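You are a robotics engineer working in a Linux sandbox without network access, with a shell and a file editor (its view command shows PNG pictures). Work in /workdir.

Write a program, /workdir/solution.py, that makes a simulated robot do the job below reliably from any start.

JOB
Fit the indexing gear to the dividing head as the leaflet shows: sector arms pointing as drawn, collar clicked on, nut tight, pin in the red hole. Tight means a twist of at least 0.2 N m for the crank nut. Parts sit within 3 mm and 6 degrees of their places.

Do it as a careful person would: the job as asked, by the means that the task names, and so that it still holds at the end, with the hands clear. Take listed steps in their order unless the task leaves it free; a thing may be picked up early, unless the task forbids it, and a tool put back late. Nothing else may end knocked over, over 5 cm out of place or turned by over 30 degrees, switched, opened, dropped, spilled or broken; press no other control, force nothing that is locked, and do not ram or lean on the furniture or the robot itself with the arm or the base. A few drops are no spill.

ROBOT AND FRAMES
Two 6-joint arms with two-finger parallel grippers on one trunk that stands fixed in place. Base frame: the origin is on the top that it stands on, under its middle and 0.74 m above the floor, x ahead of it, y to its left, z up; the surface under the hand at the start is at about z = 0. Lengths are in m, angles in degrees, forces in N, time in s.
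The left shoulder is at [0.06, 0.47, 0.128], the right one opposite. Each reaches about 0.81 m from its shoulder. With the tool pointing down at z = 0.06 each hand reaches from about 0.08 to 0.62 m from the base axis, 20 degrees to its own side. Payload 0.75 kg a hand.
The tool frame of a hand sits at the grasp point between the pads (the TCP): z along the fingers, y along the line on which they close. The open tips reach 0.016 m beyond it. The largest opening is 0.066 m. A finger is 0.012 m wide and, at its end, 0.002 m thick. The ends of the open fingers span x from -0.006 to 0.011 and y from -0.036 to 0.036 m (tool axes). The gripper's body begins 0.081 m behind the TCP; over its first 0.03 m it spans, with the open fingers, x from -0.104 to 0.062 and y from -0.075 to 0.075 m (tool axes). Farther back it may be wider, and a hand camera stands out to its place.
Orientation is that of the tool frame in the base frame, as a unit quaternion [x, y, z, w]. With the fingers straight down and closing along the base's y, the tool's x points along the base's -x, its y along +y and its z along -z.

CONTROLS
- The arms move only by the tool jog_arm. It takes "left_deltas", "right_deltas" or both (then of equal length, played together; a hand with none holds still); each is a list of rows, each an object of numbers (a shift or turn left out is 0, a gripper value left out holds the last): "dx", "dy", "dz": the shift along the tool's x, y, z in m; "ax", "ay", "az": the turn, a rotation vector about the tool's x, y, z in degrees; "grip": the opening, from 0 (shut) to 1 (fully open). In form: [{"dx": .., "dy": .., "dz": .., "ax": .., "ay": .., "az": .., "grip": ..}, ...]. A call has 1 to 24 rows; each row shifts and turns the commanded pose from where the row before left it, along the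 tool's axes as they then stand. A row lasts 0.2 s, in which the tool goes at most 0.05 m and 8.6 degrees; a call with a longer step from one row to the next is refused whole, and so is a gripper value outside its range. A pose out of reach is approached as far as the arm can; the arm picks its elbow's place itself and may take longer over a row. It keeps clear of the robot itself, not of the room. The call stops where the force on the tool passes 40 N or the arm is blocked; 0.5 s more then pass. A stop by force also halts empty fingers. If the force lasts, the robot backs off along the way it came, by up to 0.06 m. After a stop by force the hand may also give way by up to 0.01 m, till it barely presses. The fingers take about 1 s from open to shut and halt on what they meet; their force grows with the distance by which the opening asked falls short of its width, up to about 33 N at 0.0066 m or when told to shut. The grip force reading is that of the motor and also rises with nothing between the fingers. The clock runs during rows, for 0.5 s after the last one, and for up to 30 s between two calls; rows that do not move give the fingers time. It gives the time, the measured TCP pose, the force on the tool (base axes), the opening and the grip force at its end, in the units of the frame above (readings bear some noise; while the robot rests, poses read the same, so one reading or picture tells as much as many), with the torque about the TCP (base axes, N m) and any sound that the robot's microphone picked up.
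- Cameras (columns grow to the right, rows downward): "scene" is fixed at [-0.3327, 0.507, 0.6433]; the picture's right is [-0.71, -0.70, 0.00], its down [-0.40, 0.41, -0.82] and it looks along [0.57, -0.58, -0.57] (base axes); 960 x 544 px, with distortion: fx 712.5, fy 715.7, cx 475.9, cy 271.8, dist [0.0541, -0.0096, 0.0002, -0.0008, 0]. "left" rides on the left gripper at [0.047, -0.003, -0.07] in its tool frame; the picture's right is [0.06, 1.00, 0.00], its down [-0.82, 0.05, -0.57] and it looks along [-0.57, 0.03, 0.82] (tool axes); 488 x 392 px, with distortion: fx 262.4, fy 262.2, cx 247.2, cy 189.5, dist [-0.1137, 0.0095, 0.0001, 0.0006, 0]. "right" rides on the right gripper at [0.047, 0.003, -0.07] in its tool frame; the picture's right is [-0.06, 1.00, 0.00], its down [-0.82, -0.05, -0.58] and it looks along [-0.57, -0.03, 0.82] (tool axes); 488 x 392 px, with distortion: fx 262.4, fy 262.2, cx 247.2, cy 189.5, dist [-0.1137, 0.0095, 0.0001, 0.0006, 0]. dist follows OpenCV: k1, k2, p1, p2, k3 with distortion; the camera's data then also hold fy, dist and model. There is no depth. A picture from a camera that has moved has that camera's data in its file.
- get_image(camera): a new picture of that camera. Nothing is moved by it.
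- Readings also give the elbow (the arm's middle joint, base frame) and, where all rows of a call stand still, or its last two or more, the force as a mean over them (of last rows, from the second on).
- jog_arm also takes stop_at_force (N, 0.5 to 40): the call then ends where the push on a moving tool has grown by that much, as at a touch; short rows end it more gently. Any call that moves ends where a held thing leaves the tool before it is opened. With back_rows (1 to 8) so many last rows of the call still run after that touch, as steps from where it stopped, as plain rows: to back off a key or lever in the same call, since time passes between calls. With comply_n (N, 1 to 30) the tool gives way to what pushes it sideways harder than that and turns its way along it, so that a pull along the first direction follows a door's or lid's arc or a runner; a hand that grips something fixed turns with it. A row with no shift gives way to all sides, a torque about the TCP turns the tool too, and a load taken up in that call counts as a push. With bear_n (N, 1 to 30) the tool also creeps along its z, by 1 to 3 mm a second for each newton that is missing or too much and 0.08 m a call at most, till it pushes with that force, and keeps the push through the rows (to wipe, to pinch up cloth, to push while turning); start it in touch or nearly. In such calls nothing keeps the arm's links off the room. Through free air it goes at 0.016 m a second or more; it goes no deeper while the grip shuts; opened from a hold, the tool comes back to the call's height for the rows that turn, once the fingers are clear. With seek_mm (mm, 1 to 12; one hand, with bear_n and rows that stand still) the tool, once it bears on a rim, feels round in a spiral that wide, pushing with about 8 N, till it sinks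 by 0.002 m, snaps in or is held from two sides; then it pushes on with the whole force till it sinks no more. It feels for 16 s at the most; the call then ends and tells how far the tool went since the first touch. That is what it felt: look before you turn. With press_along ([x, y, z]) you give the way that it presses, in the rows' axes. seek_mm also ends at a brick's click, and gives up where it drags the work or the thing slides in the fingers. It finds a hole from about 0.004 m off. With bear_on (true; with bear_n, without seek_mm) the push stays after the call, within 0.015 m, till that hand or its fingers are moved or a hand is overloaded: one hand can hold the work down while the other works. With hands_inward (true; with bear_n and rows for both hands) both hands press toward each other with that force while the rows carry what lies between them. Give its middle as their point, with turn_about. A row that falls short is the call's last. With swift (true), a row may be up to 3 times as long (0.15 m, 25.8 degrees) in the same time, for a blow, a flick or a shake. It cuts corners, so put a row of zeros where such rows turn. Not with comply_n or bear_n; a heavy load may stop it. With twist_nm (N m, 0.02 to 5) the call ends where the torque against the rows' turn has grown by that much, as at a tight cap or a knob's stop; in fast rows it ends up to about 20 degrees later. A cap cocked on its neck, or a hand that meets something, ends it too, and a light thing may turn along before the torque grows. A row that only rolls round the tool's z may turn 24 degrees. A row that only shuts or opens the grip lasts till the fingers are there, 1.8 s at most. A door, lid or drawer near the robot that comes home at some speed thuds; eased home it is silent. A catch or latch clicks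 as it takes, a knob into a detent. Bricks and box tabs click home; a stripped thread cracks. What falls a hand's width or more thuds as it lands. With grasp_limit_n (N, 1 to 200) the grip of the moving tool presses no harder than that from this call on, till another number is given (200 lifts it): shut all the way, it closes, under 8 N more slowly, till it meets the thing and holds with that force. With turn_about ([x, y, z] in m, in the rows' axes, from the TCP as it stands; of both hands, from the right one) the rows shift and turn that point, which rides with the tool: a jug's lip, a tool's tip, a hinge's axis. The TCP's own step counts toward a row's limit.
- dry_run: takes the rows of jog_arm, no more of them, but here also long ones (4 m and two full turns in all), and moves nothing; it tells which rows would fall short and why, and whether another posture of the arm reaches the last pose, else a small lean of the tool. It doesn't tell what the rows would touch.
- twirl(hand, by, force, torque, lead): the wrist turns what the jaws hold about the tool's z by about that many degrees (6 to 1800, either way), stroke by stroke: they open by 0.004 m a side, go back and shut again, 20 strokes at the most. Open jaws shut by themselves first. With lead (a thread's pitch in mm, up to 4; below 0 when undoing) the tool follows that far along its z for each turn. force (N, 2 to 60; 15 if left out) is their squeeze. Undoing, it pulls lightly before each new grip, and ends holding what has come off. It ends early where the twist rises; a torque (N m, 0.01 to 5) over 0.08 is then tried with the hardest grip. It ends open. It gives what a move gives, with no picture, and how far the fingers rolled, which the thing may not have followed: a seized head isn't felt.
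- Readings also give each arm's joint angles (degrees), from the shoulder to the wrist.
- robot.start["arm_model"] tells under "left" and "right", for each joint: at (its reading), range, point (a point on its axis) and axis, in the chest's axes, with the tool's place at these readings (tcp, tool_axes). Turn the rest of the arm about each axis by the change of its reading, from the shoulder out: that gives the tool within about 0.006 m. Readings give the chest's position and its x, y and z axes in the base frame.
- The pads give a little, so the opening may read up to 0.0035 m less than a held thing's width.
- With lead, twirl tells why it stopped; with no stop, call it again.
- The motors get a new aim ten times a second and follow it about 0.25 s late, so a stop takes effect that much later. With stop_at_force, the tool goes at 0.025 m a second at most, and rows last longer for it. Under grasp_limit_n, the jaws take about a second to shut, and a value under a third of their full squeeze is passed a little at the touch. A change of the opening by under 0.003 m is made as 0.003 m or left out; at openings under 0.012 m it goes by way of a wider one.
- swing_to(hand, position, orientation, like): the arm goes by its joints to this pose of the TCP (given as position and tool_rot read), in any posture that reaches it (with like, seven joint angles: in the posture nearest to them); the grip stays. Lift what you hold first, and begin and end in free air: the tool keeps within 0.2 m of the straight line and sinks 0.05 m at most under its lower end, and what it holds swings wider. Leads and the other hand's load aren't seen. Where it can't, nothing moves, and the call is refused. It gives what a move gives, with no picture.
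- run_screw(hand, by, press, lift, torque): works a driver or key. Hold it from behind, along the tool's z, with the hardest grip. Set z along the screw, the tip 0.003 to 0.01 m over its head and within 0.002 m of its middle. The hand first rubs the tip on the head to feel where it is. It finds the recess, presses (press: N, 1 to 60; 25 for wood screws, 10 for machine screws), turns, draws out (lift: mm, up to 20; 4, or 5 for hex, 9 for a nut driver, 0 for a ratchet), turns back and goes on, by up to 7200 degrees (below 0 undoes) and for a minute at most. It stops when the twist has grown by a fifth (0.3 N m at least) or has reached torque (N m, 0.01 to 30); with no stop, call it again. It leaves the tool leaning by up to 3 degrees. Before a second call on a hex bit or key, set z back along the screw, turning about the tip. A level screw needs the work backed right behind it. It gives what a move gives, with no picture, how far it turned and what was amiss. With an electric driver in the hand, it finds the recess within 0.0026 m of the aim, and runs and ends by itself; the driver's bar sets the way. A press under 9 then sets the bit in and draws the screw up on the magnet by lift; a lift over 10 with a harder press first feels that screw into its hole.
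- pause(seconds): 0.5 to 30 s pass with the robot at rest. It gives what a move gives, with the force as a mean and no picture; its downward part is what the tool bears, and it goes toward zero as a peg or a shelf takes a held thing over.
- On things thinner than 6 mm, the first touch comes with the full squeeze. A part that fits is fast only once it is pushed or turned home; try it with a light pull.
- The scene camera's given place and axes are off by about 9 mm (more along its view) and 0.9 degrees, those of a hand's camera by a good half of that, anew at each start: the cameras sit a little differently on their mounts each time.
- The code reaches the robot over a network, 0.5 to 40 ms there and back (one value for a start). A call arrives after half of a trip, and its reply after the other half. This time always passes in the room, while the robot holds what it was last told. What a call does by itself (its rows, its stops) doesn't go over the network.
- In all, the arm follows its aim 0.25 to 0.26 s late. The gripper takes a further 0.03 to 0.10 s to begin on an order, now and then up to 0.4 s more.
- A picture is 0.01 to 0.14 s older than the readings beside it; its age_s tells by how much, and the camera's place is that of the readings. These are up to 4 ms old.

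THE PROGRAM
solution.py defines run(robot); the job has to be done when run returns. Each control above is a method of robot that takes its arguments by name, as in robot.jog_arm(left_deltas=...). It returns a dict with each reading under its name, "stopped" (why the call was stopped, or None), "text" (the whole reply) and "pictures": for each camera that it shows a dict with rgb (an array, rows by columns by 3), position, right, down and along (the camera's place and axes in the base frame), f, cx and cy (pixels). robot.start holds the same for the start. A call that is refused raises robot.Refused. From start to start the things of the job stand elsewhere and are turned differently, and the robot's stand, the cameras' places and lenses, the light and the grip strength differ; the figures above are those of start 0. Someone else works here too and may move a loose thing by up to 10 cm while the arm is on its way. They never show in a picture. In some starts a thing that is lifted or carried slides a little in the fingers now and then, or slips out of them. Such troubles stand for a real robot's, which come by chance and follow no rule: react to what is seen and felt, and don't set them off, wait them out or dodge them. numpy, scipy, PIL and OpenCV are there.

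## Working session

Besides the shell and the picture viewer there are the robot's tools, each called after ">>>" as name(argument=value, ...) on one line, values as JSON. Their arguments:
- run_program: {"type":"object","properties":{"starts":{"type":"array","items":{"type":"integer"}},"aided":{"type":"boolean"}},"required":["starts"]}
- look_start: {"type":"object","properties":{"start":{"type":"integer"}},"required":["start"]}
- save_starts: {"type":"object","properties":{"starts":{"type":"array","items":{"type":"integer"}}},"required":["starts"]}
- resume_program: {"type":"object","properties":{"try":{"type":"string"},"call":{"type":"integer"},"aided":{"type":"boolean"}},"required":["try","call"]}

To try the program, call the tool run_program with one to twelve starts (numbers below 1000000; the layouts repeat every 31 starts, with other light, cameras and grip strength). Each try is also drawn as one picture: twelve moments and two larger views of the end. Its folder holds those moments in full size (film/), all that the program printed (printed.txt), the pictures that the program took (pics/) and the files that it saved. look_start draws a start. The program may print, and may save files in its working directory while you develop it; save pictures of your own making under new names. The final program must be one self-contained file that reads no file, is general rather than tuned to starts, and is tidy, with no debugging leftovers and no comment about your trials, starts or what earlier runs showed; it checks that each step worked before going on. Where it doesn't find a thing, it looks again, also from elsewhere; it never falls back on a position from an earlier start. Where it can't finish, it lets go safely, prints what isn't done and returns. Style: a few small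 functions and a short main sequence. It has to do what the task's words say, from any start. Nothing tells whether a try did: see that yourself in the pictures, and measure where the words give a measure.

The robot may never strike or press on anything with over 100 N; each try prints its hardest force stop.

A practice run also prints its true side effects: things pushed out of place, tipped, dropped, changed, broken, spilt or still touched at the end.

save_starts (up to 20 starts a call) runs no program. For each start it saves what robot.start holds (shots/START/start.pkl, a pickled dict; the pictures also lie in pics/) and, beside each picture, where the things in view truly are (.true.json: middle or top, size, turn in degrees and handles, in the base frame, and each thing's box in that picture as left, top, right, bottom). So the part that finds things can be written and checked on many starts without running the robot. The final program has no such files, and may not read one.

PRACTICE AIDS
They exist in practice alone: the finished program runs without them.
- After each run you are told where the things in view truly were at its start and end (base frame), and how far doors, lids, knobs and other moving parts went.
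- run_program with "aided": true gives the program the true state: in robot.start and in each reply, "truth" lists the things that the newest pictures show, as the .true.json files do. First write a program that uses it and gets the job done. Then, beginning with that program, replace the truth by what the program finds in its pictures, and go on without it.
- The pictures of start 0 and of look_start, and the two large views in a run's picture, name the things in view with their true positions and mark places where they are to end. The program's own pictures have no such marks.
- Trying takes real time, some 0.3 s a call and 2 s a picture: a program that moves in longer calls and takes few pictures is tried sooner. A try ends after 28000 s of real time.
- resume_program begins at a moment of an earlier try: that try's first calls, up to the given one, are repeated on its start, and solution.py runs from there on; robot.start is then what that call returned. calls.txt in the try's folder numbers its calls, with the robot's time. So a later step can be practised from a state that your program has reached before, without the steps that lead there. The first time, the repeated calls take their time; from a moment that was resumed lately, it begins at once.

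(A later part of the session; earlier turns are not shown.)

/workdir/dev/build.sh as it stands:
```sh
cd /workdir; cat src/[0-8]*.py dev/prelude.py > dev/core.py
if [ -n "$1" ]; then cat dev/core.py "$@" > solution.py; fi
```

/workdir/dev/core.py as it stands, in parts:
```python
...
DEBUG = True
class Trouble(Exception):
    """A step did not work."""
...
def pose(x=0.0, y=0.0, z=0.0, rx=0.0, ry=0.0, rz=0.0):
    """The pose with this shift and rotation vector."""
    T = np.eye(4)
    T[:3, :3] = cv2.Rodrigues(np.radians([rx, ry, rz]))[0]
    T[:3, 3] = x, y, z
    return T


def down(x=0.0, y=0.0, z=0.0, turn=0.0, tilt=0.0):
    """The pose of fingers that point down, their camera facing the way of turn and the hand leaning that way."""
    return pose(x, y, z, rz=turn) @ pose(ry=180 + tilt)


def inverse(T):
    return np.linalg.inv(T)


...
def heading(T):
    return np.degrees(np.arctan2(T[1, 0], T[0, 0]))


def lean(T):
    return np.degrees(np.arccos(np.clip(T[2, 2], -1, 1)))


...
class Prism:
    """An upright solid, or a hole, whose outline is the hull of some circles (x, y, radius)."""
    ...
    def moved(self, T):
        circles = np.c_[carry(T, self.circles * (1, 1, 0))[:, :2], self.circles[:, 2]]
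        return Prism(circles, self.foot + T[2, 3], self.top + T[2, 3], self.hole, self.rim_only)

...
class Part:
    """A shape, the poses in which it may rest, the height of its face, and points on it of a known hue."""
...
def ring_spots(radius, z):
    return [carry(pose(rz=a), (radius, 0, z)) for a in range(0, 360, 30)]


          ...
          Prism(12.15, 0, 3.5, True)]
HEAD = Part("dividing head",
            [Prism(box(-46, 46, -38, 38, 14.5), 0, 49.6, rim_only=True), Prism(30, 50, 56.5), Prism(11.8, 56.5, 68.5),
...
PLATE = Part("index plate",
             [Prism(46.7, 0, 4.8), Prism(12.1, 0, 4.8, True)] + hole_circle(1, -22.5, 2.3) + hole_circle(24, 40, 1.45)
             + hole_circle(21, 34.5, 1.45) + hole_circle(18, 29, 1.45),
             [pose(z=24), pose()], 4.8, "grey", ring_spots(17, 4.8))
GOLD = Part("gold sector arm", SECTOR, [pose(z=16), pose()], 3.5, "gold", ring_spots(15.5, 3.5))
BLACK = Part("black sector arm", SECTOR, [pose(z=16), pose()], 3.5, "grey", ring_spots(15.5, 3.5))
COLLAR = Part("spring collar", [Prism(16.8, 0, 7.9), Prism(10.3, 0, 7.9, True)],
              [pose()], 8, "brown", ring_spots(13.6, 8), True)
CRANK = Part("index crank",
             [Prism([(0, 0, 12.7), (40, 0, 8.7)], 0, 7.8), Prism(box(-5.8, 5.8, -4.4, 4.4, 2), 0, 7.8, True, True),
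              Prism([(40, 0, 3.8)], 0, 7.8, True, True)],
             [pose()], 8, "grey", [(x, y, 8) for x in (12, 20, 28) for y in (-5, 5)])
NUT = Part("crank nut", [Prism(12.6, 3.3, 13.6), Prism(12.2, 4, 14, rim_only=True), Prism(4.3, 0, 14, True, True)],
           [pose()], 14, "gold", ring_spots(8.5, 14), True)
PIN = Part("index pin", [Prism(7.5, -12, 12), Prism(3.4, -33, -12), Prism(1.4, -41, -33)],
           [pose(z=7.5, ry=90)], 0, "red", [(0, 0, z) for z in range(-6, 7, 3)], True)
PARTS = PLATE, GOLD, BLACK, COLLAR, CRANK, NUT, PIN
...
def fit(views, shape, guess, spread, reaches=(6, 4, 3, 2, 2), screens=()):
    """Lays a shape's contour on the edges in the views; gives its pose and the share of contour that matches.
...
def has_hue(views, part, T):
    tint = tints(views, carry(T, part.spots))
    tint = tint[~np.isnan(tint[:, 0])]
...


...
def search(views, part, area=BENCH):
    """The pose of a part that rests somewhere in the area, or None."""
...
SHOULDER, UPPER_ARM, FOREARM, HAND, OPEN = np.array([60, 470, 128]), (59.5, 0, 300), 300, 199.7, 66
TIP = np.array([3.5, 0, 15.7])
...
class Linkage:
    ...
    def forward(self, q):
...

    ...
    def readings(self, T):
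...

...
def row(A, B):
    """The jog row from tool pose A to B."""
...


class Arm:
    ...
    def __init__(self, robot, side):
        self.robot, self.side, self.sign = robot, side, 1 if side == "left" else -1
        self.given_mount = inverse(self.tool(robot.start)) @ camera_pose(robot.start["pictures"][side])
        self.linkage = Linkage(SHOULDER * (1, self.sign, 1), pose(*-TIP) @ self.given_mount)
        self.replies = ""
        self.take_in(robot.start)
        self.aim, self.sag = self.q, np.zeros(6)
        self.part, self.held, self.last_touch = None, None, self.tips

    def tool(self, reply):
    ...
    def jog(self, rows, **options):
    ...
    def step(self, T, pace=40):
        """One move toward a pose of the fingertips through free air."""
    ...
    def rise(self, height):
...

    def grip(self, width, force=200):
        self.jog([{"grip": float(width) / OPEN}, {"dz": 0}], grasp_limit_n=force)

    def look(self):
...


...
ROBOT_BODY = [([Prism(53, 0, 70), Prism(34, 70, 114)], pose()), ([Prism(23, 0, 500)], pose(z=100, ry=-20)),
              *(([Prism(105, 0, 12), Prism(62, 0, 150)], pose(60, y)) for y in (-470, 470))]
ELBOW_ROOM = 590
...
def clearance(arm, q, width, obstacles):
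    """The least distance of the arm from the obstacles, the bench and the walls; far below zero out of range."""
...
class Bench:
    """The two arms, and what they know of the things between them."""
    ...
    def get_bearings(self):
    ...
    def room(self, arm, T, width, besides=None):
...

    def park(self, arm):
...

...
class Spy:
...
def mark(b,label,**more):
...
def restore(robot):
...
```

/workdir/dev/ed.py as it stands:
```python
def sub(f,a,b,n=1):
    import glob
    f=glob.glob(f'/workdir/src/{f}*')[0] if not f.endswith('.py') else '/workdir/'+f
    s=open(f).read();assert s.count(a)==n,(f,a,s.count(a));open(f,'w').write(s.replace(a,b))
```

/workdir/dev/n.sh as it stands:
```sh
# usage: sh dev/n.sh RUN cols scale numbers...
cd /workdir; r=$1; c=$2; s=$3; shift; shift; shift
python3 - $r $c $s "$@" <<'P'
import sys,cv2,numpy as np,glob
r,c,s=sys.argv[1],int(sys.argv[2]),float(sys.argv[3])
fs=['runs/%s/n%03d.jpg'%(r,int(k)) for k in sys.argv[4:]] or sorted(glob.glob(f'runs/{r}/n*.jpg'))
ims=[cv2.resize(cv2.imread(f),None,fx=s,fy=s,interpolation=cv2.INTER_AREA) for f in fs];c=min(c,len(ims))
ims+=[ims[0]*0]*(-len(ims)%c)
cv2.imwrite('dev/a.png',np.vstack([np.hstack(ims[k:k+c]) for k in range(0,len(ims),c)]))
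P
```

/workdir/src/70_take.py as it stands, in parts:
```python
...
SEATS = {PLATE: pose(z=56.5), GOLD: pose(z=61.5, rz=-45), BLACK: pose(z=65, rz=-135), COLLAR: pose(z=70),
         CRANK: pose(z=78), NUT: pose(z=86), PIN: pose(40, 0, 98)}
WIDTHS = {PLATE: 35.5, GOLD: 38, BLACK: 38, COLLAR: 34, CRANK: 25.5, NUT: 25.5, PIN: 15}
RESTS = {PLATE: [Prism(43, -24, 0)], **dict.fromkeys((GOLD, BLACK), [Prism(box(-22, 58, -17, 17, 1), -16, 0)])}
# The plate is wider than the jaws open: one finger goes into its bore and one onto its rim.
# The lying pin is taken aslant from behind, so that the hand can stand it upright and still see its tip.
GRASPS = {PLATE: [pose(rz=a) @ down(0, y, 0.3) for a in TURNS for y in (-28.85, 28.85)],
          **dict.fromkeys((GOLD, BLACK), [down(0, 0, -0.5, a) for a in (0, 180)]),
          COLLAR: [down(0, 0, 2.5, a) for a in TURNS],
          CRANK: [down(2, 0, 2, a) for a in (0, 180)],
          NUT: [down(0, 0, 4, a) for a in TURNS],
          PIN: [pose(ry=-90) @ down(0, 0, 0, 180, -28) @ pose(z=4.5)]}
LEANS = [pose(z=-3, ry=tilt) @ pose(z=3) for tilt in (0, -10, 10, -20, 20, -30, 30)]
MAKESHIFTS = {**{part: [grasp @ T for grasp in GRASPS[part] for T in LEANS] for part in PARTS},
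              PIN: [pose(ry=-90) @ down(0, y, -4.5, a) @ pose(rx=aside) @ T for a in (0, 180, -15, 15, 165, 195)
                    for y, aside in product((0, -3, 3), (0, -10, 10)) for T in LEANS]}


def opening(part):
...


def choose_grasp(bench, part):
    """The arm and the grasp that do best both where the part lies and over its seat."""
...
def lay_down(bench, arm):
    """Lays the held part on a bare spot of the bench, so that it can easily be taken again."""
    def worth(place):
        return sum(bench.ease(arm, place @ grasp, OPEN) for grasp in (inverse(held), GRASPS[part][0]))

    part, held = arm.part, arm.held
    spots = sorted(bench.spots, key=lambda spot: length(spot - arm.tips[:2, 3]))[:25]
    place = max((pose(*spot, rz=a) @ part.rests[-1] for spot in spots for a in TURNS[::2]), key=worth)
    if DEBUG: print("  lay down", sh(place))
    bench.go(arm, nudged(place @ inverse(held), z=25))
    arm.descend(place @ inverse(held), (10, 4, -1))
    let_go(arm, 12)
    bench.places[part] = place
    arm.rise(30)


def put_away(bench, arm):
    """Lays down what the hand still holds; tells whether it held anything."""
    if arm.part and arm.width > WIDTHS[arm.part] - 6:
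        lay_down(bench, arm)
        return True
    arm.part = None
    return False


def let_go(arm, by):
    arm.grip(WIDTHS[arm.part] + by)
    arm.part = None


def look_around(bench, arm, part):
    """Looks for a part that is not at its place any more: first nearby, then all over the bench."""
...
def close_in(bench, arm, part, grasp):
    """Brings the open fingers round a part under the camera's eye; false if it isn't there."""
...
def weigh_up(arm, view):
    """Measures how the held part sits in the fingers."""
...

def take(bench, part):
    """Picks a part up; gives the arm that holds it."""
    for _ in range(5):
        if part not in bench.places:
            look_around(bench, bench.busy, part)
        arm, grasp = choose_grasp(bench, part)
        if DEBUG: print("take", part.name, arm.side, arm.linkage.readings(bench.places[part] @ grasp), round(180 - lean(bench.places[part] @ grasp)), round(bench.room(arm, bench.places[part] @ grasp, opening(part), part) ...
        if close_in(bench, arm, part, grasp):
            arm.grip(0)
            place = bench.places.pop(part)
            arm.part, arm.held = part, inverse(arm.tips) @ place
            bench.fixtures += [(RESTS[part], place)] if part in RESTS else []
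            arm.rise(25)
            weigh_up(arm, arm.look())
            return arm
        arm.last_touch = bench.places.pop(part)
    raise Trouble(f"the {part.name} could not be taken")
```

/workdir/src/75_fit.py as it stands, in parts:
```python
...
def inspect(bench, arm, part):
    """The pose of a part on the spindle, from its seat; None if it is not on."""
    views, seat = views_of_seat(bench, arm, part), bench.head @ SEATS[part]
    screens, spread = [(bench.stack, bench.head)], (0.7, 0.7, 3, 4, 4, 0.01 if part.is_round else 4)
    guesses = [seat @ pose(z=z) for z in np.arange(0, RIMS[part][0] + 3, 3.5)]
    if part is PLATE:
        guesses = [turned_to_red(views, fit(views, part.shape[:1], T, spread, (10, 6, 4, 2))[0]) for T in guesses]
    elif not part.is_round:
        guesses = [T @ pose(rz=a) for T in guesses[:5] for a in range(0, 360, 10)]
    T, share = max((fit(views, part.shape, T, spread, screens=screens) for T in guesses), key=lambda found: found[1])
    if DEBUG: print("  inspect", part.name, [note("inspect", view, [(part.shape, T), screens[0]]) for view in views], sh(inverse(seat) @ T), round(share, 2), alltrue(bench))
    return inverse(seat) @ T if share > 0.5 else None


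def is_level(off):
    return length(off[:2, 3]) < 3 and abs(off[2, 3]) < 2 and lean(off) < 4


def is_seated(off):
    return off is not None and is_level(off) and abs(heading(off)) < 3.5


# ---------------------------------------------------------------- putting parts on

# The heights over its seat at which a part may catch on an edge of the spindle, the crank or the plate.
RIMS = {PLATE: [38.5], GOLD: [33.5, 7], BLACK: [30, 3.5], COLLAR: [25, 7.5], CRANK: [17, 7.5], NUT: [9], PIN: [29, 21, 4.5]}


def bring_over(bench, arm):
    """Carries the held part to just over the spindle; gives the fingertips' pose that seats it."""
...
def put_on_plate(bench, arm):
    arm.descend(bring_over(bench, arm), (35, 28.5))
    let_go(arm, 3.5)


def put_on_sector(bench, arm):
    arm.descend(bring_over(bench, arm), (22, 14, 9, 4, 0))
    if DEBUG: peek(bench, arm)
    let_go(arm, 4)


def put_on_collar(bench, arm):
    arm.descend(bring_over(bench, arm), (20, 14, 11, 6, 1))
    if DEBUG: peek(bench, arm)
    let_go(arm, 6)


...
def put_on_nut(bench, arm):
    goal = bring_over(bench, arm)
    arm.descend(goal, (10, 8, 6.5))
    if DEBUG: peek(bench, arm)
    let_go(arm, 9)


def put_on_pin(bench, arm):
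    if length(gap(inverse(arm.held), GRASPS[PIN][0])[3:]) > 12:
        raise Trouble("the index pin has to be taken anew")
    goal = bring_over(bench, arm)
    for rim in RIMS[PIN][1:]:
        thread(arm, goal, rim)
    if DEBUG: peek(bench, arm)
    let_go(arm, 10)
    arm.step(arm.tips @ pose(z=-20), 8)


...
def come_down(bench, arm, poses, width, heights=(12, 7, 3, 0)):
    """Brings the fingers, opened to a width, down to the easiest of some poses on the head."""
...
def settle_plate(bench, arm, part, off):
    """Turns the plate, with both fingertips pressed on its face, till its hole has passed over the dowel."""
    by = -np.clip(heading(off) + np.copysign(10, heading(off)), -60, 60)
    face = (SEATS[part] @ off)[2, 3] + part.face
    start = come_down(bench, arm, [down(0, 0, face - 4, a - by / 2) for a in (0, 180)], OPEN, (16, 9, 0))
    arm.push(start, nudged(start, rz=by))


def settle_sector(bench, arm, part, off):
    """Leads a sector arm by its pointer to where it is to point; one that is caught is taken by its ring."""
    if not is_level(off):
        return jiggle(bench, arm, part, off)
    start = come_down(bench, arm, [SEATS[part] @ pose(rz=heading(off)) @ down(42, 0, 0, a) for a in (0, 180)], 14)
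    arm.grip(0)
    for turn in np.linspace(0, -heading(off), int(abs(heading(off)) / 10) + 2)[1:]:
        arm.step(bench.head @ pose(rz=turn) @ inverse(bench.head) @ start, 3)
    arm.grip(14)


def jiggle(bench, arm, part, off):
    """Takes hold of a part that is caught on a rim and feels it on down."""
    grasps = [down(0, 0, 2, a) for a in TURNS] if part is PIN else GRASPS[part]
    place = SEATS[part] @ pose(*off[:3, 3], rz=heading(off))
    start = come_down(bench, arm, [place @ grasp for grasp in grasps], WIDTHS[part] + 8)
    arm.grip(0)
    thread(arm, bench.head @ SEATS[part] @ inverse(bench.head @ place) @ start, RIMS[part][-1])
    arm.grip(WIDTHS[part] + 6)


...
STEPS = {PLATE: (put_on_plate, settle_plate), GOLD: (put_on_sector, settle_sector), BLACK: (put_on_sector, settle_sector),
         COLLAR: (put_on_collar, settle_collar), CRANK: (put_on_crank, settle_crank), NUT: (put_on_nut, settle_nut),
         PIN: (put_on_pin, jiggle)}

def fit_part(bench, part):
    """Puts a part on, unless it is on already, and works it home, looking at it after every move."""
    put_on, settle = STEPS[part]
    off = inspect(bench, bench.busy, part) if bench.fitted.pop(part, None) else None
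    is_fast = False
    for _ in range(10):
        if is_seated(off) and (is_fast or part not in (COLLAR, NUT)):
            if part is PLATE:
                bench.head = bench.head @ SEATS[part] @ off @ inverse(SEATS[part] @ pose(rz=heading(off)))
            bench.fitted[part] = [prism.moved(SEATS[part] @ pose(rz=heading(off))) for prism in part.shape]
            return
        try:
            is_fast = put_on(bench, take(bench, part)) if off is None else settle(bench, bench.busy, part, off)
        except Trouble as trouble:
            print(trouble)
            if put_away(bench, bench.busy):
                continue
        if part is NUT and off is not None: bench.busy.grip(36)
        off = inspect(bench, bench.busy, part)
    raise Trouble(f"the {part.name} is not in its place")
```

```bash
cd /workdir && cat > dev/l.sh <<'E'
# usage: sh dev/l.sh RUN [from-pattern] [lines]
cd /workdir; awk -v p="${2:-.}" '$0~p{f=1} f' runs/$1/printed.txt | grep -v -E "^  (close|head|sight) |^ *$" | sed -E 's/ \(the readings are from after the stop\).*//; s/, /,/g; s/ +/ /g; s/\.0([],])/\1/g' | cut -c1-${W:-210} | head -${3:-30}
E
sh dev/l.sh 032_start5 . 16; echo; sh dev/l.sh 032_start3 . 30
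```

```text
mount [ 2.4 2.2 -0.6 0.1 0. -0.2] 0.99
mount [ 2.3 -0.6 7.7 -0.1 0.1 0.7] 0.98
calibrate 14337 0.2969744847815128 [-0.69,0.12,-0.04,1.4,-0.83,-4.97,0.02,0.01,0.13,-0.04,-0.08,-0.79,0.11,0.02,-0.01,0.1,0.07,-0.13,-1.63,0.66,-0.86,-0.05,-0.13,0.14,-0.1,0.14,-0.62,-0.11,-0.48,-0]
MARK surveyed 51
take index plate left [-39.8 6.5 120. -1.4 54.1 2.7] 0 53.7
 held [ 0.3 -1.1 0. -0.4 -0.2 0.5] 0.79 35.5
 held [ 0. 0.2 -0. -0. -0.1 -0. ] 0.78 35.5
 inspect index plate [4,5] [0.3,0,9.5,0.2,13.1,4] 0.96 pla(190,9,68|-86,14)
 inspect index plate [6,7] [0.2,0.1,9.5,2,13.8,2.1] 0.93 pla(190,9,68|-88,14)
 inspect index plate [8,9] [0.2,-0.1,9.5,1.7,13.5,1.4] 0.97 pla(190,9,68|-88,14)
 inspect index plate [10,11] [0.3,-0.2,9.4,1.1,14.2,-4.6] 0.96 pla(190,9,68|-95,15)
 inspect index plate [12,13] [0.2,-0.2,9.7,-1,13.9,-2.2] 0.94 pla(190,9,68|-92,14)
 inspect index plate [14,15] [0.4,-0.2,10,-0.7,13.1,1.2] 0.89 pla(190,9,68|-89,13)
 inspect index plate [16,17] [0.3,-0,9.5,1.3,13.9,-3.5] 0.95 pla(190,9,68|-93,14)
 inspect index plate [18,19] [0.3,-0.1,9.8,-1,14,-2.2] 0.93 pla(190,9,68|-92,14)
 inspect index plate [20,21] [0.2,0.1,9.5,-0.8,13.3,2.8] 0.92 pla(190,9,68|-87,14)

mount [ 1.9 5. -1.5 0. 0.1 0.1] 0.99
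mount [ 8.5 4.1 -6.7 -0. 0.1 0.2] 0.99
calibrate 16267 0.33516125838859445 [-0.4,-0.05,0.04,3.6,-0.41,0.55,0.18,-0.23,-0.12,-0.06,0.39,-0.82,0.18,0.1,-0,-0.39,-0.21,-0.06,3.29,-3.26,-1,0.04,-0.03,-0.02,0.06,0.3,-0.3,-0.21,-0.09,-0]
MARK surveyed 51
take index plate left [-61.6 6.1 121. -3.5 53.3 8.1] 0 53.2
 held [ 0.1 0.5 -0.1 0.1 -0.2 0.3] 0.81 35.7
 held [ 0.1 -0. -0.1 0. 0. -0. ] 0.77 35.7
 inspect index plate [4,5] [1.4,0.4,-0.3,0.8,-0.3,-0.4] 0.91 pla(190,10,59|-91,0)
MARK 1 83
take gold sector arm right [ 60.9 21.4 99.9 -3.3 62.2 -61.8] 0 21.5
 held [ 0.5 0.9 0. -0. 0.2 -0.7] 0.77 36.6
 held [-0.1 0. 0.2 0.1 -0.2 0.2] 0.82 36.6
 peek 10 [0.2,-0.3,1.2,-0.1,0.2,-0.1] [([0.18,0.001,0.068],-135,1,[0.062,0.075])]
 inspect gold sector arm [11,12] [-0.1,0.3,-0,2.7,-0.4,0.2] 0.86 pla(190,10,59|-91,0) gol(181,0,67|-135,0)
MARK 2 122
take black sector arm right [ 49.5 16.3 108.1 -3.3 59.1 106.9] 0 16.2
 held [ 0. 0.5 -0.1 -0.1 -0. 0.1] 0.8 36.6
 held [ 0.1 -0. 0. -0. 0.1 -0.2] 0.81 36.6
 peek 17 [-0.1,0.1,3,-0.2,-0.2,-0.1] [([0.18,0.02,0.073],135,1,[0.067,0.079])]
 inspect black sector arm [18,19] [0.1,0.1,0.6,1.9,0.3,95.7] 0.86 pla(190,10,59|-91,0) gol(181,0,67|-131,0) bla(180,19,71|139,0)
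 inspect black sector arm [20,21] [-0.2,-0.1,0.7,-0,4.9,0.5] 0.82 pla(190,10,59|-91,0) gol(181,19,67|135,0) bla(200,19,71|45,0)
 peck 0 3.5 [-1.5 1. 5.3]
 peck 1 3.5 [-0.8 1.5 5.5]
 [210 jog_arm] stopped in row 2 (right hand): the force on the tool passed its limit at 40 N
 stop [ 75. 33. 69. -4. 81. -59.] [ 74. 34. 71. -4. 83. -59.]
the right arm was stopped on its way
 [211 jog_arm] stopped in row 5 (right hand): the force on the tool passed its limit at 44 N
 stop [ 75. 34. 68. -4. 83. -59.] [ 75. 31. 63. -4. 88. -59.]
FAILED the right arm was stopped on its way
 [212 jog_arm] stopped in row 3 (right hand): the force on the tool passed its limit at 50 N
```

```bash
cd /workdir && sh dev/l.sh 032_start1 "MARK 2" 34 | grep -v "held"; echo; sh dev/l.sh 032_start2 "MARK surv" 40 | grep -v held
```

```text
MARK 2 158
take black sector arm right [ 52.8 11.2 115.6 -2.7 52.5 -41.5] 0 13.3
 peek 23 [-0.4,-0.2,1.3,-0.1,0,0.2] [([0.18,0.02,0.071],134,0,[0.066,0.077])]
 inspect black sector arm [24,25] [-0.1,-0,-0.3,-0.5,2.8,95.2] 0.77 pla(190,10,59|-90,0) gol(181,-1,67|-131,0) bla(180,19,71|139,0)
 inspect black sector arm [26,27] [0.2,0.1,0.1,2,-1.3,-21.8] 0.78 pla(190,10,59|-90,0) gol(179,2,67|-143,0) bla(185,23,71|112,0)
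 inspect black sector arm [28,29] [-0.1,-0.2,-0.4,-0.9,1.7,83.4] 0.78 pla(190,10,59|-90,0) gol(179,2,67|-143,0) bla(181,20,71|133,0)
 inspect black sector arm [30,31] [0,-0,0,0.1,-0.1,-83.8] 0.76 pla(190,10,59|-90,0) gol(181,20,67|134,0) bla(199,20,71|50,0)
 inspect black sector arm [32,33] [-0,0.1,0.2,1.8,-0.5,0.4] 0.81 pla(190,10,59|-90,0) gol(178,16,67|151,0) bla(180,20,71|134,0)
MARK 3 278
take spring collar left [-41.5 -7.3 143.1 -0.1 44.4 5.5] 0 20.9
 peek 38 [-0.1,0.1,1.5,-0.1,0.1,59.7] [([0.19,0.01,0.075],-116,0,[0.071,0.079])]
 inspect spring collar [39,40] [-0.3,-0.1,1.3,-0.4,0.5,0] 0.97 pla(190,10,59|-90,0) gol(178,16,67|151,0) bla(180,20,71|134,0) col(190,10,75|-116,0)
 [323 jog_arm] heard: snap
 inspect spring collar [41,42] [0,-0.1,0.2,-1.6,-0.1,-0] 0.93 pla(190,10,59|-90,0) gol(178,16,67|151,0) bla(180,20,71|134,0) col(190,10,74|-117,0)
MARK 4 330
take index crank right [ 43.3 -19.5 154.5 -2.7 44.3 -114.3] 0 18.9
 [344 jog_arm] right hand out of reach,approached as far as the arm can: row 1 (row 1: the arm would meet the robot's body; short by 0.008 m and 0.0 degrees)
 stop [ 44. -22. 153. -3. 48. -113.] [ 44. -16. 157. -4. 39. -113.]
the right arm was stopped on its way
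 inspect index crank [46,47] [-0.1,-0.2,4.9,-7,-6.3,-76.2] 0.35 pla(190,10,59|-90,0) gol(178,16,67|151,0) bla(180,20,71|134,0) col(190,10,74|-117,0)
take index crank right [ 44. -19.6 154.6 -3.5 44.3 -112.9] 1 19.1
 [362 jog_arm] right hand out of reach,approached as far as the arm can: row 3 (row 3: the arm would meet the robot's body; short by 0.003 m and 0.0 degrees)
 stop [ 44. -23. 153. -4. 49. -112.] [ 44. -20. 154. -4. 45. -112.]
the right arm was stopped on its way
 inspect index crank [51,52] [0.2,-0.4,5.8,-0.4,-3.5,-40.8] 0.32 pla(190,10,59|-90,0) gol(178,16,67|151,0) bla(180,20,71|134,0) col(190,10,74|-117,0)
take index crank right [ 44.5 -19.8 154.7 -4. 44.2 -112. ] 1 19.1
 [383 jog_arm] right hand out of reach,approached as far as the arm can: row 1 (row 1: the arm would meet the robot's body; short by 0.009 m and 0.0 degrees)
 stop [ 45. -22. 153. -4. 49. -112.] [ 45. -17. 158. -6. 38. -110.]
the right arm was stopped on its way
 inspect index crank [56,57] [-0.1,-0.1,5.2,-5.9,-6.6,-69.4] 0.33 pla(190,10,59|-90,0) gol(178,16,67|151,0) bla(180,20,71|134,0) col(190,10,74|-117,0)

MARK surveyed 52
take index plate left [-44.7 -6.4 136.6 1.9 51.1 -34.9] 0 54.3
 inspect index plate [4,5] [-0.2,-0.3,4.5,2.8,4.6,9.5] 0.83 pla(190,10,63|-80,6)
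 inspect index plate [6,7] [0.2,-0.1,-0.3,0.3,-0.1,0.7] 0.85 pla(190,10,59|-89,0)
MARK 1 98
take gold sector arm right [ 56.1 6.2 122.7 1.7 51.4 -20.5] 0 20.3
 peek 12 [0.2,0.4,3.2,0.1,0.1,0.1] [([0.181,0,0.07],-135,1,[0.064,0.076])]
 inspect gold sector arm [13,14] [0.2,-0.1,0,3.2,-0.4,-0] 0.79 pla(190,10,59|-89,0) gol(181,0,67|-135,0)
MARK 2 137
take black sector arm right [ 48.9 -5.3 137.5 1.7 48.2 -27.6] 0 13.9
 peek 19 [-0.5,0.2,1.5,0,-0.1,-0.2] [([0.181,0.019,0.072],135,0,[0.066,0.077])]
 inspect black sector arm [20,21] [0.2,0.1,0.4,1.3,0.3,7.6] 0.81 pla(190,10,59|-89,0) gol(182,-1,67|-128,0) bla(179,18,71|143,0)
 inspect black sector arm [22,23] [0.3,0.2,0.5,1.1,-0,0.2] 0.82 pla(190,10,59|-89,0) gol(182,-1,67|-128,0) bla(180,19,71|135,0)
MARK 3 189
take spring collar left [-56.9 16.1 111.6 1.6 53.6 5.9] 0 30.3
take spring collar left [-64.5 16.3 111.5 1.6 53.6 -76.9] 0 12.5
 stop [-69. 14. 90. 2. 76. -46.] [-74. 30. 67. 1. 85. 4.]
the left arm was stopped on its way
 inspect spring collar [28,29] [0.1,-0.3,-2.9,-5.3,-1.6,0] 0.39 pla(190,10,59|-89,0) gol(182,-1,67|-128,0) bla(180,19,71|135,0)
take spring collar left [-68.4 21.2 103.3 1.6 56.9 24.9] 0 4.1
take spring collar left [-68.4 21.2 103.2 1.6 56.9 24.4] 0 4.1
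take spring collar left [-68.4 21.3 103.1 1.6 56.9 23.6] 0 3.9
take spring collar left [-68.4 21.5 102.8 1.6 57. 24.2] 0 3.6
take spring collar left [-68.4 21.5 102.8 1.6 57. 24.3] 0 3.6
the spring collar could not be taken
 inspect spring collar [35,36] [-0,-0.4,-2.5,-5.2,-0.3,0] 0.39 pla(190,10,59|-89,0) gol(182,-1,67|-128,0) bla(180,19,71|135,0)
take spring collar left [-68.4 21.2 103.2 1.6 56.9 23.8] 0 4.0
take spring collar left [-68.4 21.2 103.2 1.6 56.9 23.9] 0 4.1
take spring collar left [-68.4 21.2 103.2 1.6 56.9 24.3] 0 4.1
take spring collar left [-68.4 21.2 103.2 1.6 56.9 24. ] 0 4.1
take spring collar left [-68.4 21.4 103. 1.6 56.9 24.4] 0 3.8
the spring collar could not be taken
```

```bash
cd /workdir && awk '/MARK 3/{f=1} f' runs/032_start2/printed.txt | head -24 | cut -c1-260; sh dev/n.sh 032_start2 4 0.6 24 25 26 27 28 29 30 31; grep -h "left the\|held thing" runs/032*/printed.txt | cut -c1-200
```

```text
MARK 3 189
take spring collar left [-56.9  16.1 111.6   1.6  53.6   5.9] 0 30.3
  close 24 [ 0.1  0.1 -0.   0.   0.   0. ] 0.0
take spring collar left [-64.5  16.3 111.5   1.6  53.6 -76.9] 0 12.5
  close 25 [ 0.3  0.8  0.1 -0.  -0.1  0.4] 0.96
  close 26 [-0.   0.4  0.2  0.  -0.1  0.7] 0.98
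  close 27 [-0.1 -0.1  0.1 -0.1 -0.   0.5] 0.97
  held [-0.1  0.6 -0.2 -0.1 -0.4 -0.5] 0.93 32.6
   [225 jog_arm] heard: thud | stopped in row 7 (left hand): the held thing left the tool; the commanded pose is now the measured one
  stop [-69.  14.  90.   2.  76. -46.] [-74.  30.  67.   1.  85.   4.]
the left arm was stopped on its way
  head [-0.2  0.5  0.1  0.4 -0.1  0.2] 0.86
  head [-1.  -0.2 -0.1  0.1 -0.2  0. ] 0.85
  inspect spring collar [28, 29] [0.1, -0.3, -2.9, -5.3, -1.6, 0.0] 0.39 pla(190,10,59|-89,0) gol(182,-1,67|-128,0) bla(180,19,71|135,0)
take spring collar left [-68.4  21.2 103.3   1.6  56.9  24.9] 0 4.1
  close 30 [ 0.4 -0.7  0.  -0.2  0.  -0.4] 0.35
take spring collar left [-68.4  21.2 103.2   1.6  56.9  24.4] 0 4.1
  close 31 [ 0.5 -0.1  0.  -0.2 -0.  -0.4] 0.41
take spring collar left [-68.4  21.3 103.1   1.6  56.9  23.6] 0 3.9
  close 32 [-0.4  0.2  0.  -0.2 -0.  -0.3] 0.42
take spring collar left [-68.4  21.5 102.8   1.6  57.   24.2] 0 3.6
  close 33 [-0.7  1.2  0.  -0.2  0.  -0.5] 0.41
take spring collar left [-68.4  21.5 102.8   1.6  57.   24.3] 0 3.6
  close 34 [-0.7  1.3  0.  -0.2 -0.  -0.3] 0.33
   [225 jog_arm] heard: thud | stopped in row 7 (left hand): the held thing left the tool; the commanded pose is now the measured one
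```

View /workdir/dev/a.png

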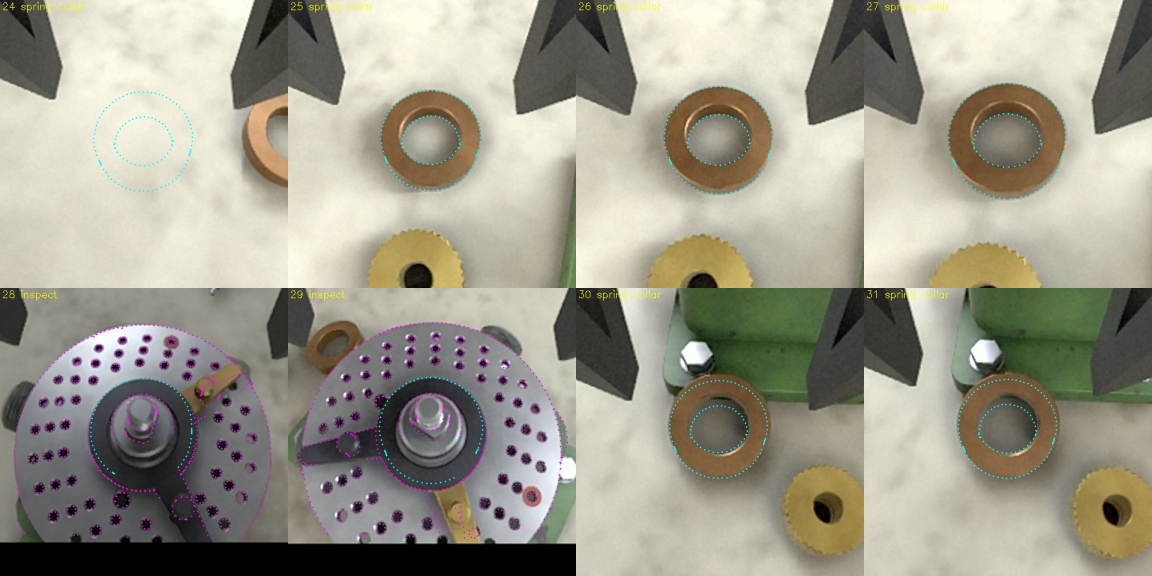

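```bash
cd /workdir
cat > dev/m2.py <<'E'
def run(robot):
    b=Bench(robot);a=b.arms[1];a.step(down(260,-300,60,0))
    for z in (2,40):
      for turn in range(-90,181,30):
        out=[]
        for tilt in (0,10):
          for r in range(200,100,-4):
            T=pose(60,-470,rz=44)@pose(r,0,z,ry=tilt)@down(turn=turn-44)
            t=robot.dry_run(right_deltas=[row(a.linkage.forward(a.aim),T@pose(*-TIP))])['text']
            if 'every' not in t: break
          out.append((r,np.round(a.linkage.readings(T)[[1,2,4]]).tolist(),round(clearance(a,a.linkage.readings(T),66,ROBOT_BODY))))
        print(z,turn,out,t[40:75] if 'body' not in t else '')
E
sh dev/build.sh dev/m2.py; sh dev/n.sh 032_start2 3 0.8 8 14 16
```

```text
(no output)
```

>>> run_program(starts=[1], aided=true)

```text
start 1: the program ran to its end; ended at 18 s after 496 calls; force stops 0; side effects: none; picture: runs/033_start1/film.png
truly, at the start (base frame, m): index plate middle [0.209, 0.21, 0.027], turned -93.0 degrees; gold sector arm middle [0.283, -0.129, 0.022], turned -91.0 degrees; black sector arm middle [0.282, -0.209, 0.022], turned -91.0 degrees; index crank middle [0.203, -0.369, 0.004], turned -28.0 degrees; index pin middle [0.304, -0.029, 0.008], turned -44.0 degrees; spring collar middle [0.23, 0.32, 0.004], turned -86.0 degrees; crank nut middle [0.275, 0.04, 0.007], turned -145.0 degrees; leaflet middle [0.467, 0.041, 0.133], turned -88.0 degrees; arm rest middle [0.282, -0.166, 0.008], turned -91.0 degrees; disc rest middle [0.209, 0.21, 0.012], turned -128.0 degrees; pin block middle [0.11, -0.3, 0.015], turned -90.0 degrees
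truly, at the end (base frame, m): index plate middle [0.209, 0.21, 0.027], turned -93.0 degrees; gold sector arm middle [0.283, -0.129, 0.022], turned -91.0 degrees; black sector arm middle [0.282, -0.209, 0.022], turned -91.0 degrees; index crank middle [0.203, -0.369, 0.004], turned -28.0 degrees; index pin middle [0.304, -0.029, 0.008], turned -44.0 degrees; spring collar middle [0.23, 0.32, 0.004], turned -86.0 degrees; crank nut middle [0.275, 0.04, 0.007], turned -145.0 degrees; arm rest middle [0.282, -0.166, 0.008], turned -91.0 degrees; pin block middle [0.11, -0.3, 0.015], turned -90.0 degrees; leaflet middle [0.467, 0.041, 0.133], turned -88.0 degrees; disc rest middle [0.209, 0.21, 0.012], turned -128.0 degrees
2 -90 [(172, [-19.0, 154.0, 45.0], 19), (156, [-14.0, 151.0, 53.0], 17)] 
2 -60 [(176, [-18.0, 153.0, 44.0], 19), (164, [-12.0, 149.0, 53.0], 14)] 
2 -30 [(172, [-18.0, 154.0, 44.0], 18), (160, [-12.0, 149.0, 53.0], 11)] 
2 0 [(168, [-19.0, 154.0, 45.0], 20), (156, [-13.0, 150.0, 53.0], 22)] 
2 30 [(140, [-25.0, 159.0, 46.0], 10), (128, [-18.0, 155.0, 53.0], 14)] 
2 60 [(132, [-27.0, 160.0, 47.0], 2), (120, [-20.0, 156.0, 54.0], 6)] 
2 90 [(160, [-21.0, 156.0, 45.0], 19), (148, [-14.0, 151.0, 53.0], 12)] 
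2 120 [(176, [-17.0, 153.0, 44.0], 19), (164, [-12.0, 149.0, 53.0], 15)] 
2 150 [(172, [-19.0, 154.0, 45.0], 17), (160, [-13.0, 150.0, 53.0], 11)] 
2 180 [(200, [-13.0, 149.0, 44.0], 31), (160, [-13.0, 150.0, 53.0], 22)] 
40 -90 [(156, [-30.0, 153.0, 57.0], -5), (148, [-23.0, 148.0, 64.0], 19)] 
40 -60 [(164, [-28.0, 151.0, 56.0], 3), (156, [-20.0, 147.0, 64.0], 26)] 
40 -30 [(164, [-27.0, 151.0, 56.0], 5), (156, [-20.0, 146.0, 64.0], 28)] 
40 0 [(156, [-29.0, 152.0, 57.0], -1), (144, [-22.0, 148.0, 64.0], 20)] 
40 30 [(128, [-36.0, 156.0, 60.0], -24), (120, [-28.0, 152.0, 66.0], 2)] 
40 60 [(120, [-38.0, 157.0, 61.0], -32), (112, [-30.0, 153.0, 66.0], -6)] 
40 90 [(148, [-31.0, 153.0, 58.0], -11), (136, [-24.0, 150.0, 64.0], 12)] 
40 120 [(164, [-27.0, 151.0, 56.0], 0), (152, [-21.0, 147.0, 64.0], 22)] 
40 150 [(164, [-28.0, 151.0, 56.0], -1), (156, [-21.0, 147.0, 64.0], 24)] 
40 180 [(200, [-20.0, 146.0, 54.0], 26), (152, [-22.0, 148.0, 64.0], 20)]
```

View /workdir/dev/a.png

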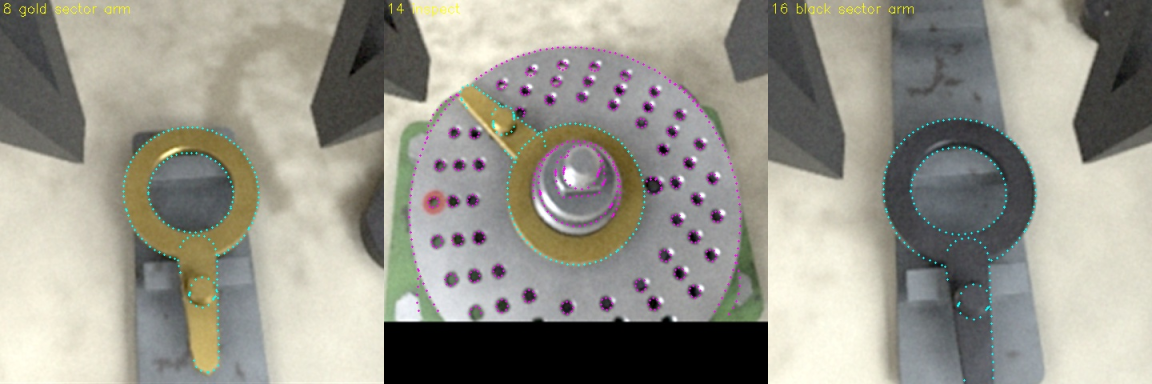

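```bash
cd /workdir && cat > /tmp/e.py <<'E'
from ed import sub
import re
sub('55','Prism(62, 0, 150)','Prism(82, 0, 150)')
sub('25','''"gold", ring_spots(15.5, 3.5))''','''"gold", POINTER)''')
sub('25','''"grey", ring_spots(15.5, 3.5))''','''"grey", POINTER)''')
sub('25','''HEAD = Part(''','''POINTER = [(x, 0, 3.5) for x in (21, 33, 36, 39, 42)]
HEAD = Part(''')
sub('50','''        self.part, self.held, self.last_touch = None, None, self.tips
''','''        self.part, self.held, self.last_touch, self.is_shut = None, None, self.tips, False
''')
sub('50','''    def grip(self, width, force=200):
        self.jog([{"grip": float(width) / OPEN}, {"dz": 0}], grasp_limit_n=force)
''','''    def grip(self, width):
        self.is_shut = width == 0
        self.jog([{"grip": min(float(width) / OPEN, 1)}, {"dz": 0}])

    def let_go(self, by):
        self.part = None
        if self.is_shut:
            self.grip(self.width + by)
''')
sub('70','''def let_go(arm, by):
    arm.grip(WIDTHS[arm.part] + by)
    arm.part = None


''','')
sub('70','let_go(arm, 12)','arm.let_go(12)')
sub('70','''    """Lays down what the hand still holds; tells whether it held anything."""
    if arm.part and arm.width > WIDTHS[arm.part] - 6:
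        lay_down(bench, arm)
        return True
    arm.part = None
    return False
''','''    """Frees the hand: a part that is on the spindle already stays there, any other is laid down."""
    if arm.part and arm.width > WIDTHS[arm.part] - 6:
        x, y, z = (inverse(bench.head @ SEATS[arm.part]) @ arm.tips @ arm.held)[:3, 3]
        if np.hypot(x, y) > 8 or z > RIMS[arm.part][0]:
            lay_down(bench, arm)
    arm.let_go(5)
''')
sub('70','''WIDTHS = {''','''# The heights over its seat at which a part may catch on an edge of the spindle, the crank or the plate.
RIMS = {PLATE: [38.5], GOLD: [33.5, 7], BLACK: [30, 3.5], COLLAR: [25, 7.5], CRANK: [17, 7.5], NUT: [9],
        PIN: [29, 21, 4.5]}
WIDTHS = {''')
sub('75','''# The heights over its seat at which a part may catch on an edge of the spindle, the crank or the plate.
RIMS = {PLATE: [38.5], GOLD: [33.5, 7], BLACK: [30, 3.5], COLLAR: [25, 7.5], CRANK: [17, 7.5], NUT: [9], PIN: [29, 21, 4.5]}


''','')
sub('70','''          **dict.fromkeys((GOLD, BLACK), [down(0, 0, -0.5, a) for a in (0, 180)]),
''','''          GOLD: [down(0, 0, -0.5, a) for a in (0, 180, 45, 135, 225, 315)],
          BLACK: [down(0, 0, -0.5, a) for a in (45, 135, 225, 315)],
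''')
sub('70','''# The lying pin''','''# The black arm is taken askew, so that no finger comes down on the gold arm's pointer.
# The lying pin''')
sub('70','''LEANS = [pose(z=-3, ry=tilt) @ pose(z=3) for tilt in (0, -10, 10, -20, 20, -30, 30)]
MAKESHIFTS = {**{part: [grasp @ T for grasp in GRASPS[part] for T in LEANS] for part in PARTS},
              PIN: [pose(ry=-90) @ down(0, y, -4.5, a) @ pose(rx=aside) @ T for a in (0, 180, -15, 15, 165, 195)
                    for y, aside in product((0, -3, 3), (0, -10, 10)) for T in LEANS]}
''','''# Where there is no room for those, a part is first moved with a leaning hand.
LEANS = [pose(0, 0, -3, aside, tilt) @ pose(z=3) for aside in (0, -9, 9) for tilt in (0, -10, 10, -20, 20, -30, 30)]
MAKESHIFTS = {**{part: [grasp @ T for grasp in GRASPS[part] for T in LEANS] for part in PARTS},
              PIN: [pose(ry=-90) @ down(0, y, -4.5, a) @ T
                    for a in (0, 180, -15, 15, 165, 195) for y in (0, -3, 3) for T in LEANS]}
''')
s=open('src/70_take.py').read()
s=s[:s.index('def take(')]+'''def take(bench, part):
    """Picks a part up, ready to be put on; gives the arm that holds it."""
    for _ in range(6):
        if part not in bench.places:
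            look_around(bench, bench.busy, part)
        arm, grasp = choose_grasp(bench, part)
        if DEBUG: print("take", part.name, arm.side, arm.linkage.readings(bench.places[part] @ grasp), round(180 - lean(bench.places[part] @ grasp)), round(bench.room(arm, bench.places[part] @ grasp, opening(part), part), 1))
        is_there = close_in(bench, arm, part, grasp)
        arm.last_touch = place = bench.places.pop(part)
        if is_there:
            arm.grip(0)
            arm.part, arm.held = part, inverse(arm.tips) @ place
            bench.fixtures += [(RESTS[part], place)] if part in RESTS else []
            arm.rise(25)
            if any(grasp is proper for proper in GRASPS[part]):
                weigh_up(arm, arm.look())
                return arm
            lay_down(bench, arm)
    raise Trouble(f"the {part.name} could not be taken")


'''
open('src/70_take.py','w').write(s)
s=open('src/75_fit.py').read()
s=s.replace('let_go(arm, 3.5)','arm.let_go(3.5)').replace('let_go(arm, 4)','arm.let_go(6)').replace('let_go(arm, 6)','arm.let_go(8)').replace('let_go(arm, 9)','arm.let_go(10)').replace('let_go(arm, 10)','arm.let_go(10)')
s=s[:s.index('def fit_part(')]+'''def work_home(bench, part):
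    """Looks at a part on the spindle and works at it till it is seated; false if it isn't on."""
    arm, is_fast = bench.busy, part not in (COLLAR, NUT)
    for _ in range(8):
        off = inspect(bench, arm, part)
        if off is None:
            return False
        if is_fast and is_level(off) and abs(heading(off)) < 3.5:
            if part is PLATE:
                bench.head = bench.head @ SEATS[part] @ off @ inverse(SEATS[part] @ pose(rz=heading(off)))
            bench.fitted[part] = [prism.moved(SEATS[part] @ pose(rz=heading(off))) for prism in part.shape]
            return True
        try:
            is_fast = STEPS[part][1](bench, arm, part, off) or is_fast
        except Trouble as trouble:
            print(trouble)
        arm.let_go(9)
    raise Trouble(f"the {part.name} does not go home")


def fit_part(bench, part):
    for _ in range(5):
        try:
            STEPS[part][0](bench, take(bench, part))
        except Trouble as trouble:
            print(trouble)
            put_away(bench, bench.busy)
        if part not in bench.places and work_home(bench, part):
            return
    raise Trouble(f"the {part.name} could not be put on")


def check_sectors(bench):
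    """Sets the sector arms right again if other work has turned them."""
    for part in (GOLD, BLACK):
        del bench.fitted[part]
        if not work_home(bench, part):
            raise Trouble(f"the {part.name} is not to be seen")


'''
open('src/75_fit.py','w').write(s)
sub('75','''def is_seated(off):
    return off is not None and is_level(off) and abs(heading(off)) < 3.5


''','')
sub('75','''    arm.grip(14)
''','')
sub('75','''    arm.grip(WIDTHS[part] + 6)
''','')
sub('75','''    T, share = max((fit(views, part.shape, T, spread, screens=screens) for T in guesses), key=lambda found: found[1])
''','''    found = [fit(views, part.shape, T, spread, screens=screens) for T in guesses if has_hue(views, part, T)]
    T, share = max(found, key=lambda match: match[1] * has_hue(views, part, match[0]), default=(seat, 0))
''')
sub('75','''@ T if share > 0.5 else None''','''@ T if share > 0.55 else None''')
sub('75','''and lean(off) < 4''','''and lean(off) < 5''')
sub('75','''    """Turns the plate, with both fingertips pressed on its face, till its hole has passed over the dowel."""
    by = -np.clip(heading(off) + np.copysign(10, heading(off)), -60, 60)
    face = (SEATS[part] @ off)[2, 3] + part.face
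    start = come_down(bench, arm, [down(0, 0, face - 4, a - by / 2) for a in (0, 180)], OPEN, (16, 9, 0))
''','''    """With both fingertips on its face, presses the plate level, or turns its hole past the dowel."""
    face = (SEATS[part] @ off)[2, 3] + part.face
    if lean(off) > 8:
        across = np.degrees(np.arctan2(off[1, 2], off[0, 2])) + 90
        come_down(bench, arm, [down(0, 0, face - 3, across + a) for a in (0, 180)], OPEN, (20, 14, 9, 4, 0))
        return
    by = -np.clip(heading(off) + np.copysign(10, heading(off)), -60, 60)
    start = come_down(bench, arm, [down(0, 0, face - 4, a - by / 2) for a in (0, 180)], OPEN, (16, 9, 0))
''')
E
./py /tmp/e.py; cat > dev/m1.py <<'E'
def run(robot):
    if 'STATE' in globals(): b,more=restore(Spy(robot))
    else: b=Bench(Spy(robot));b.get_bearings();mark(b,'surveyed');more={}
    end='OK'
    try:
        for k,p in enumerate(STEPS):
            if k>=more.get('done',0):
                fit_part(b,p)
                if p in (BLACK,COLLAR,PIN): check_sectors(b)
                mark(b,str(k+1),done=k+1)
        for a in b.arms: b.park(a)
    except Exception as t:
        import traceback;print(traceback.format_exc());end=repr(t)
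    print(' '*3000);print(end)
E
sh dev/build.sh dev/m1.py
```

```text
(no output)
```

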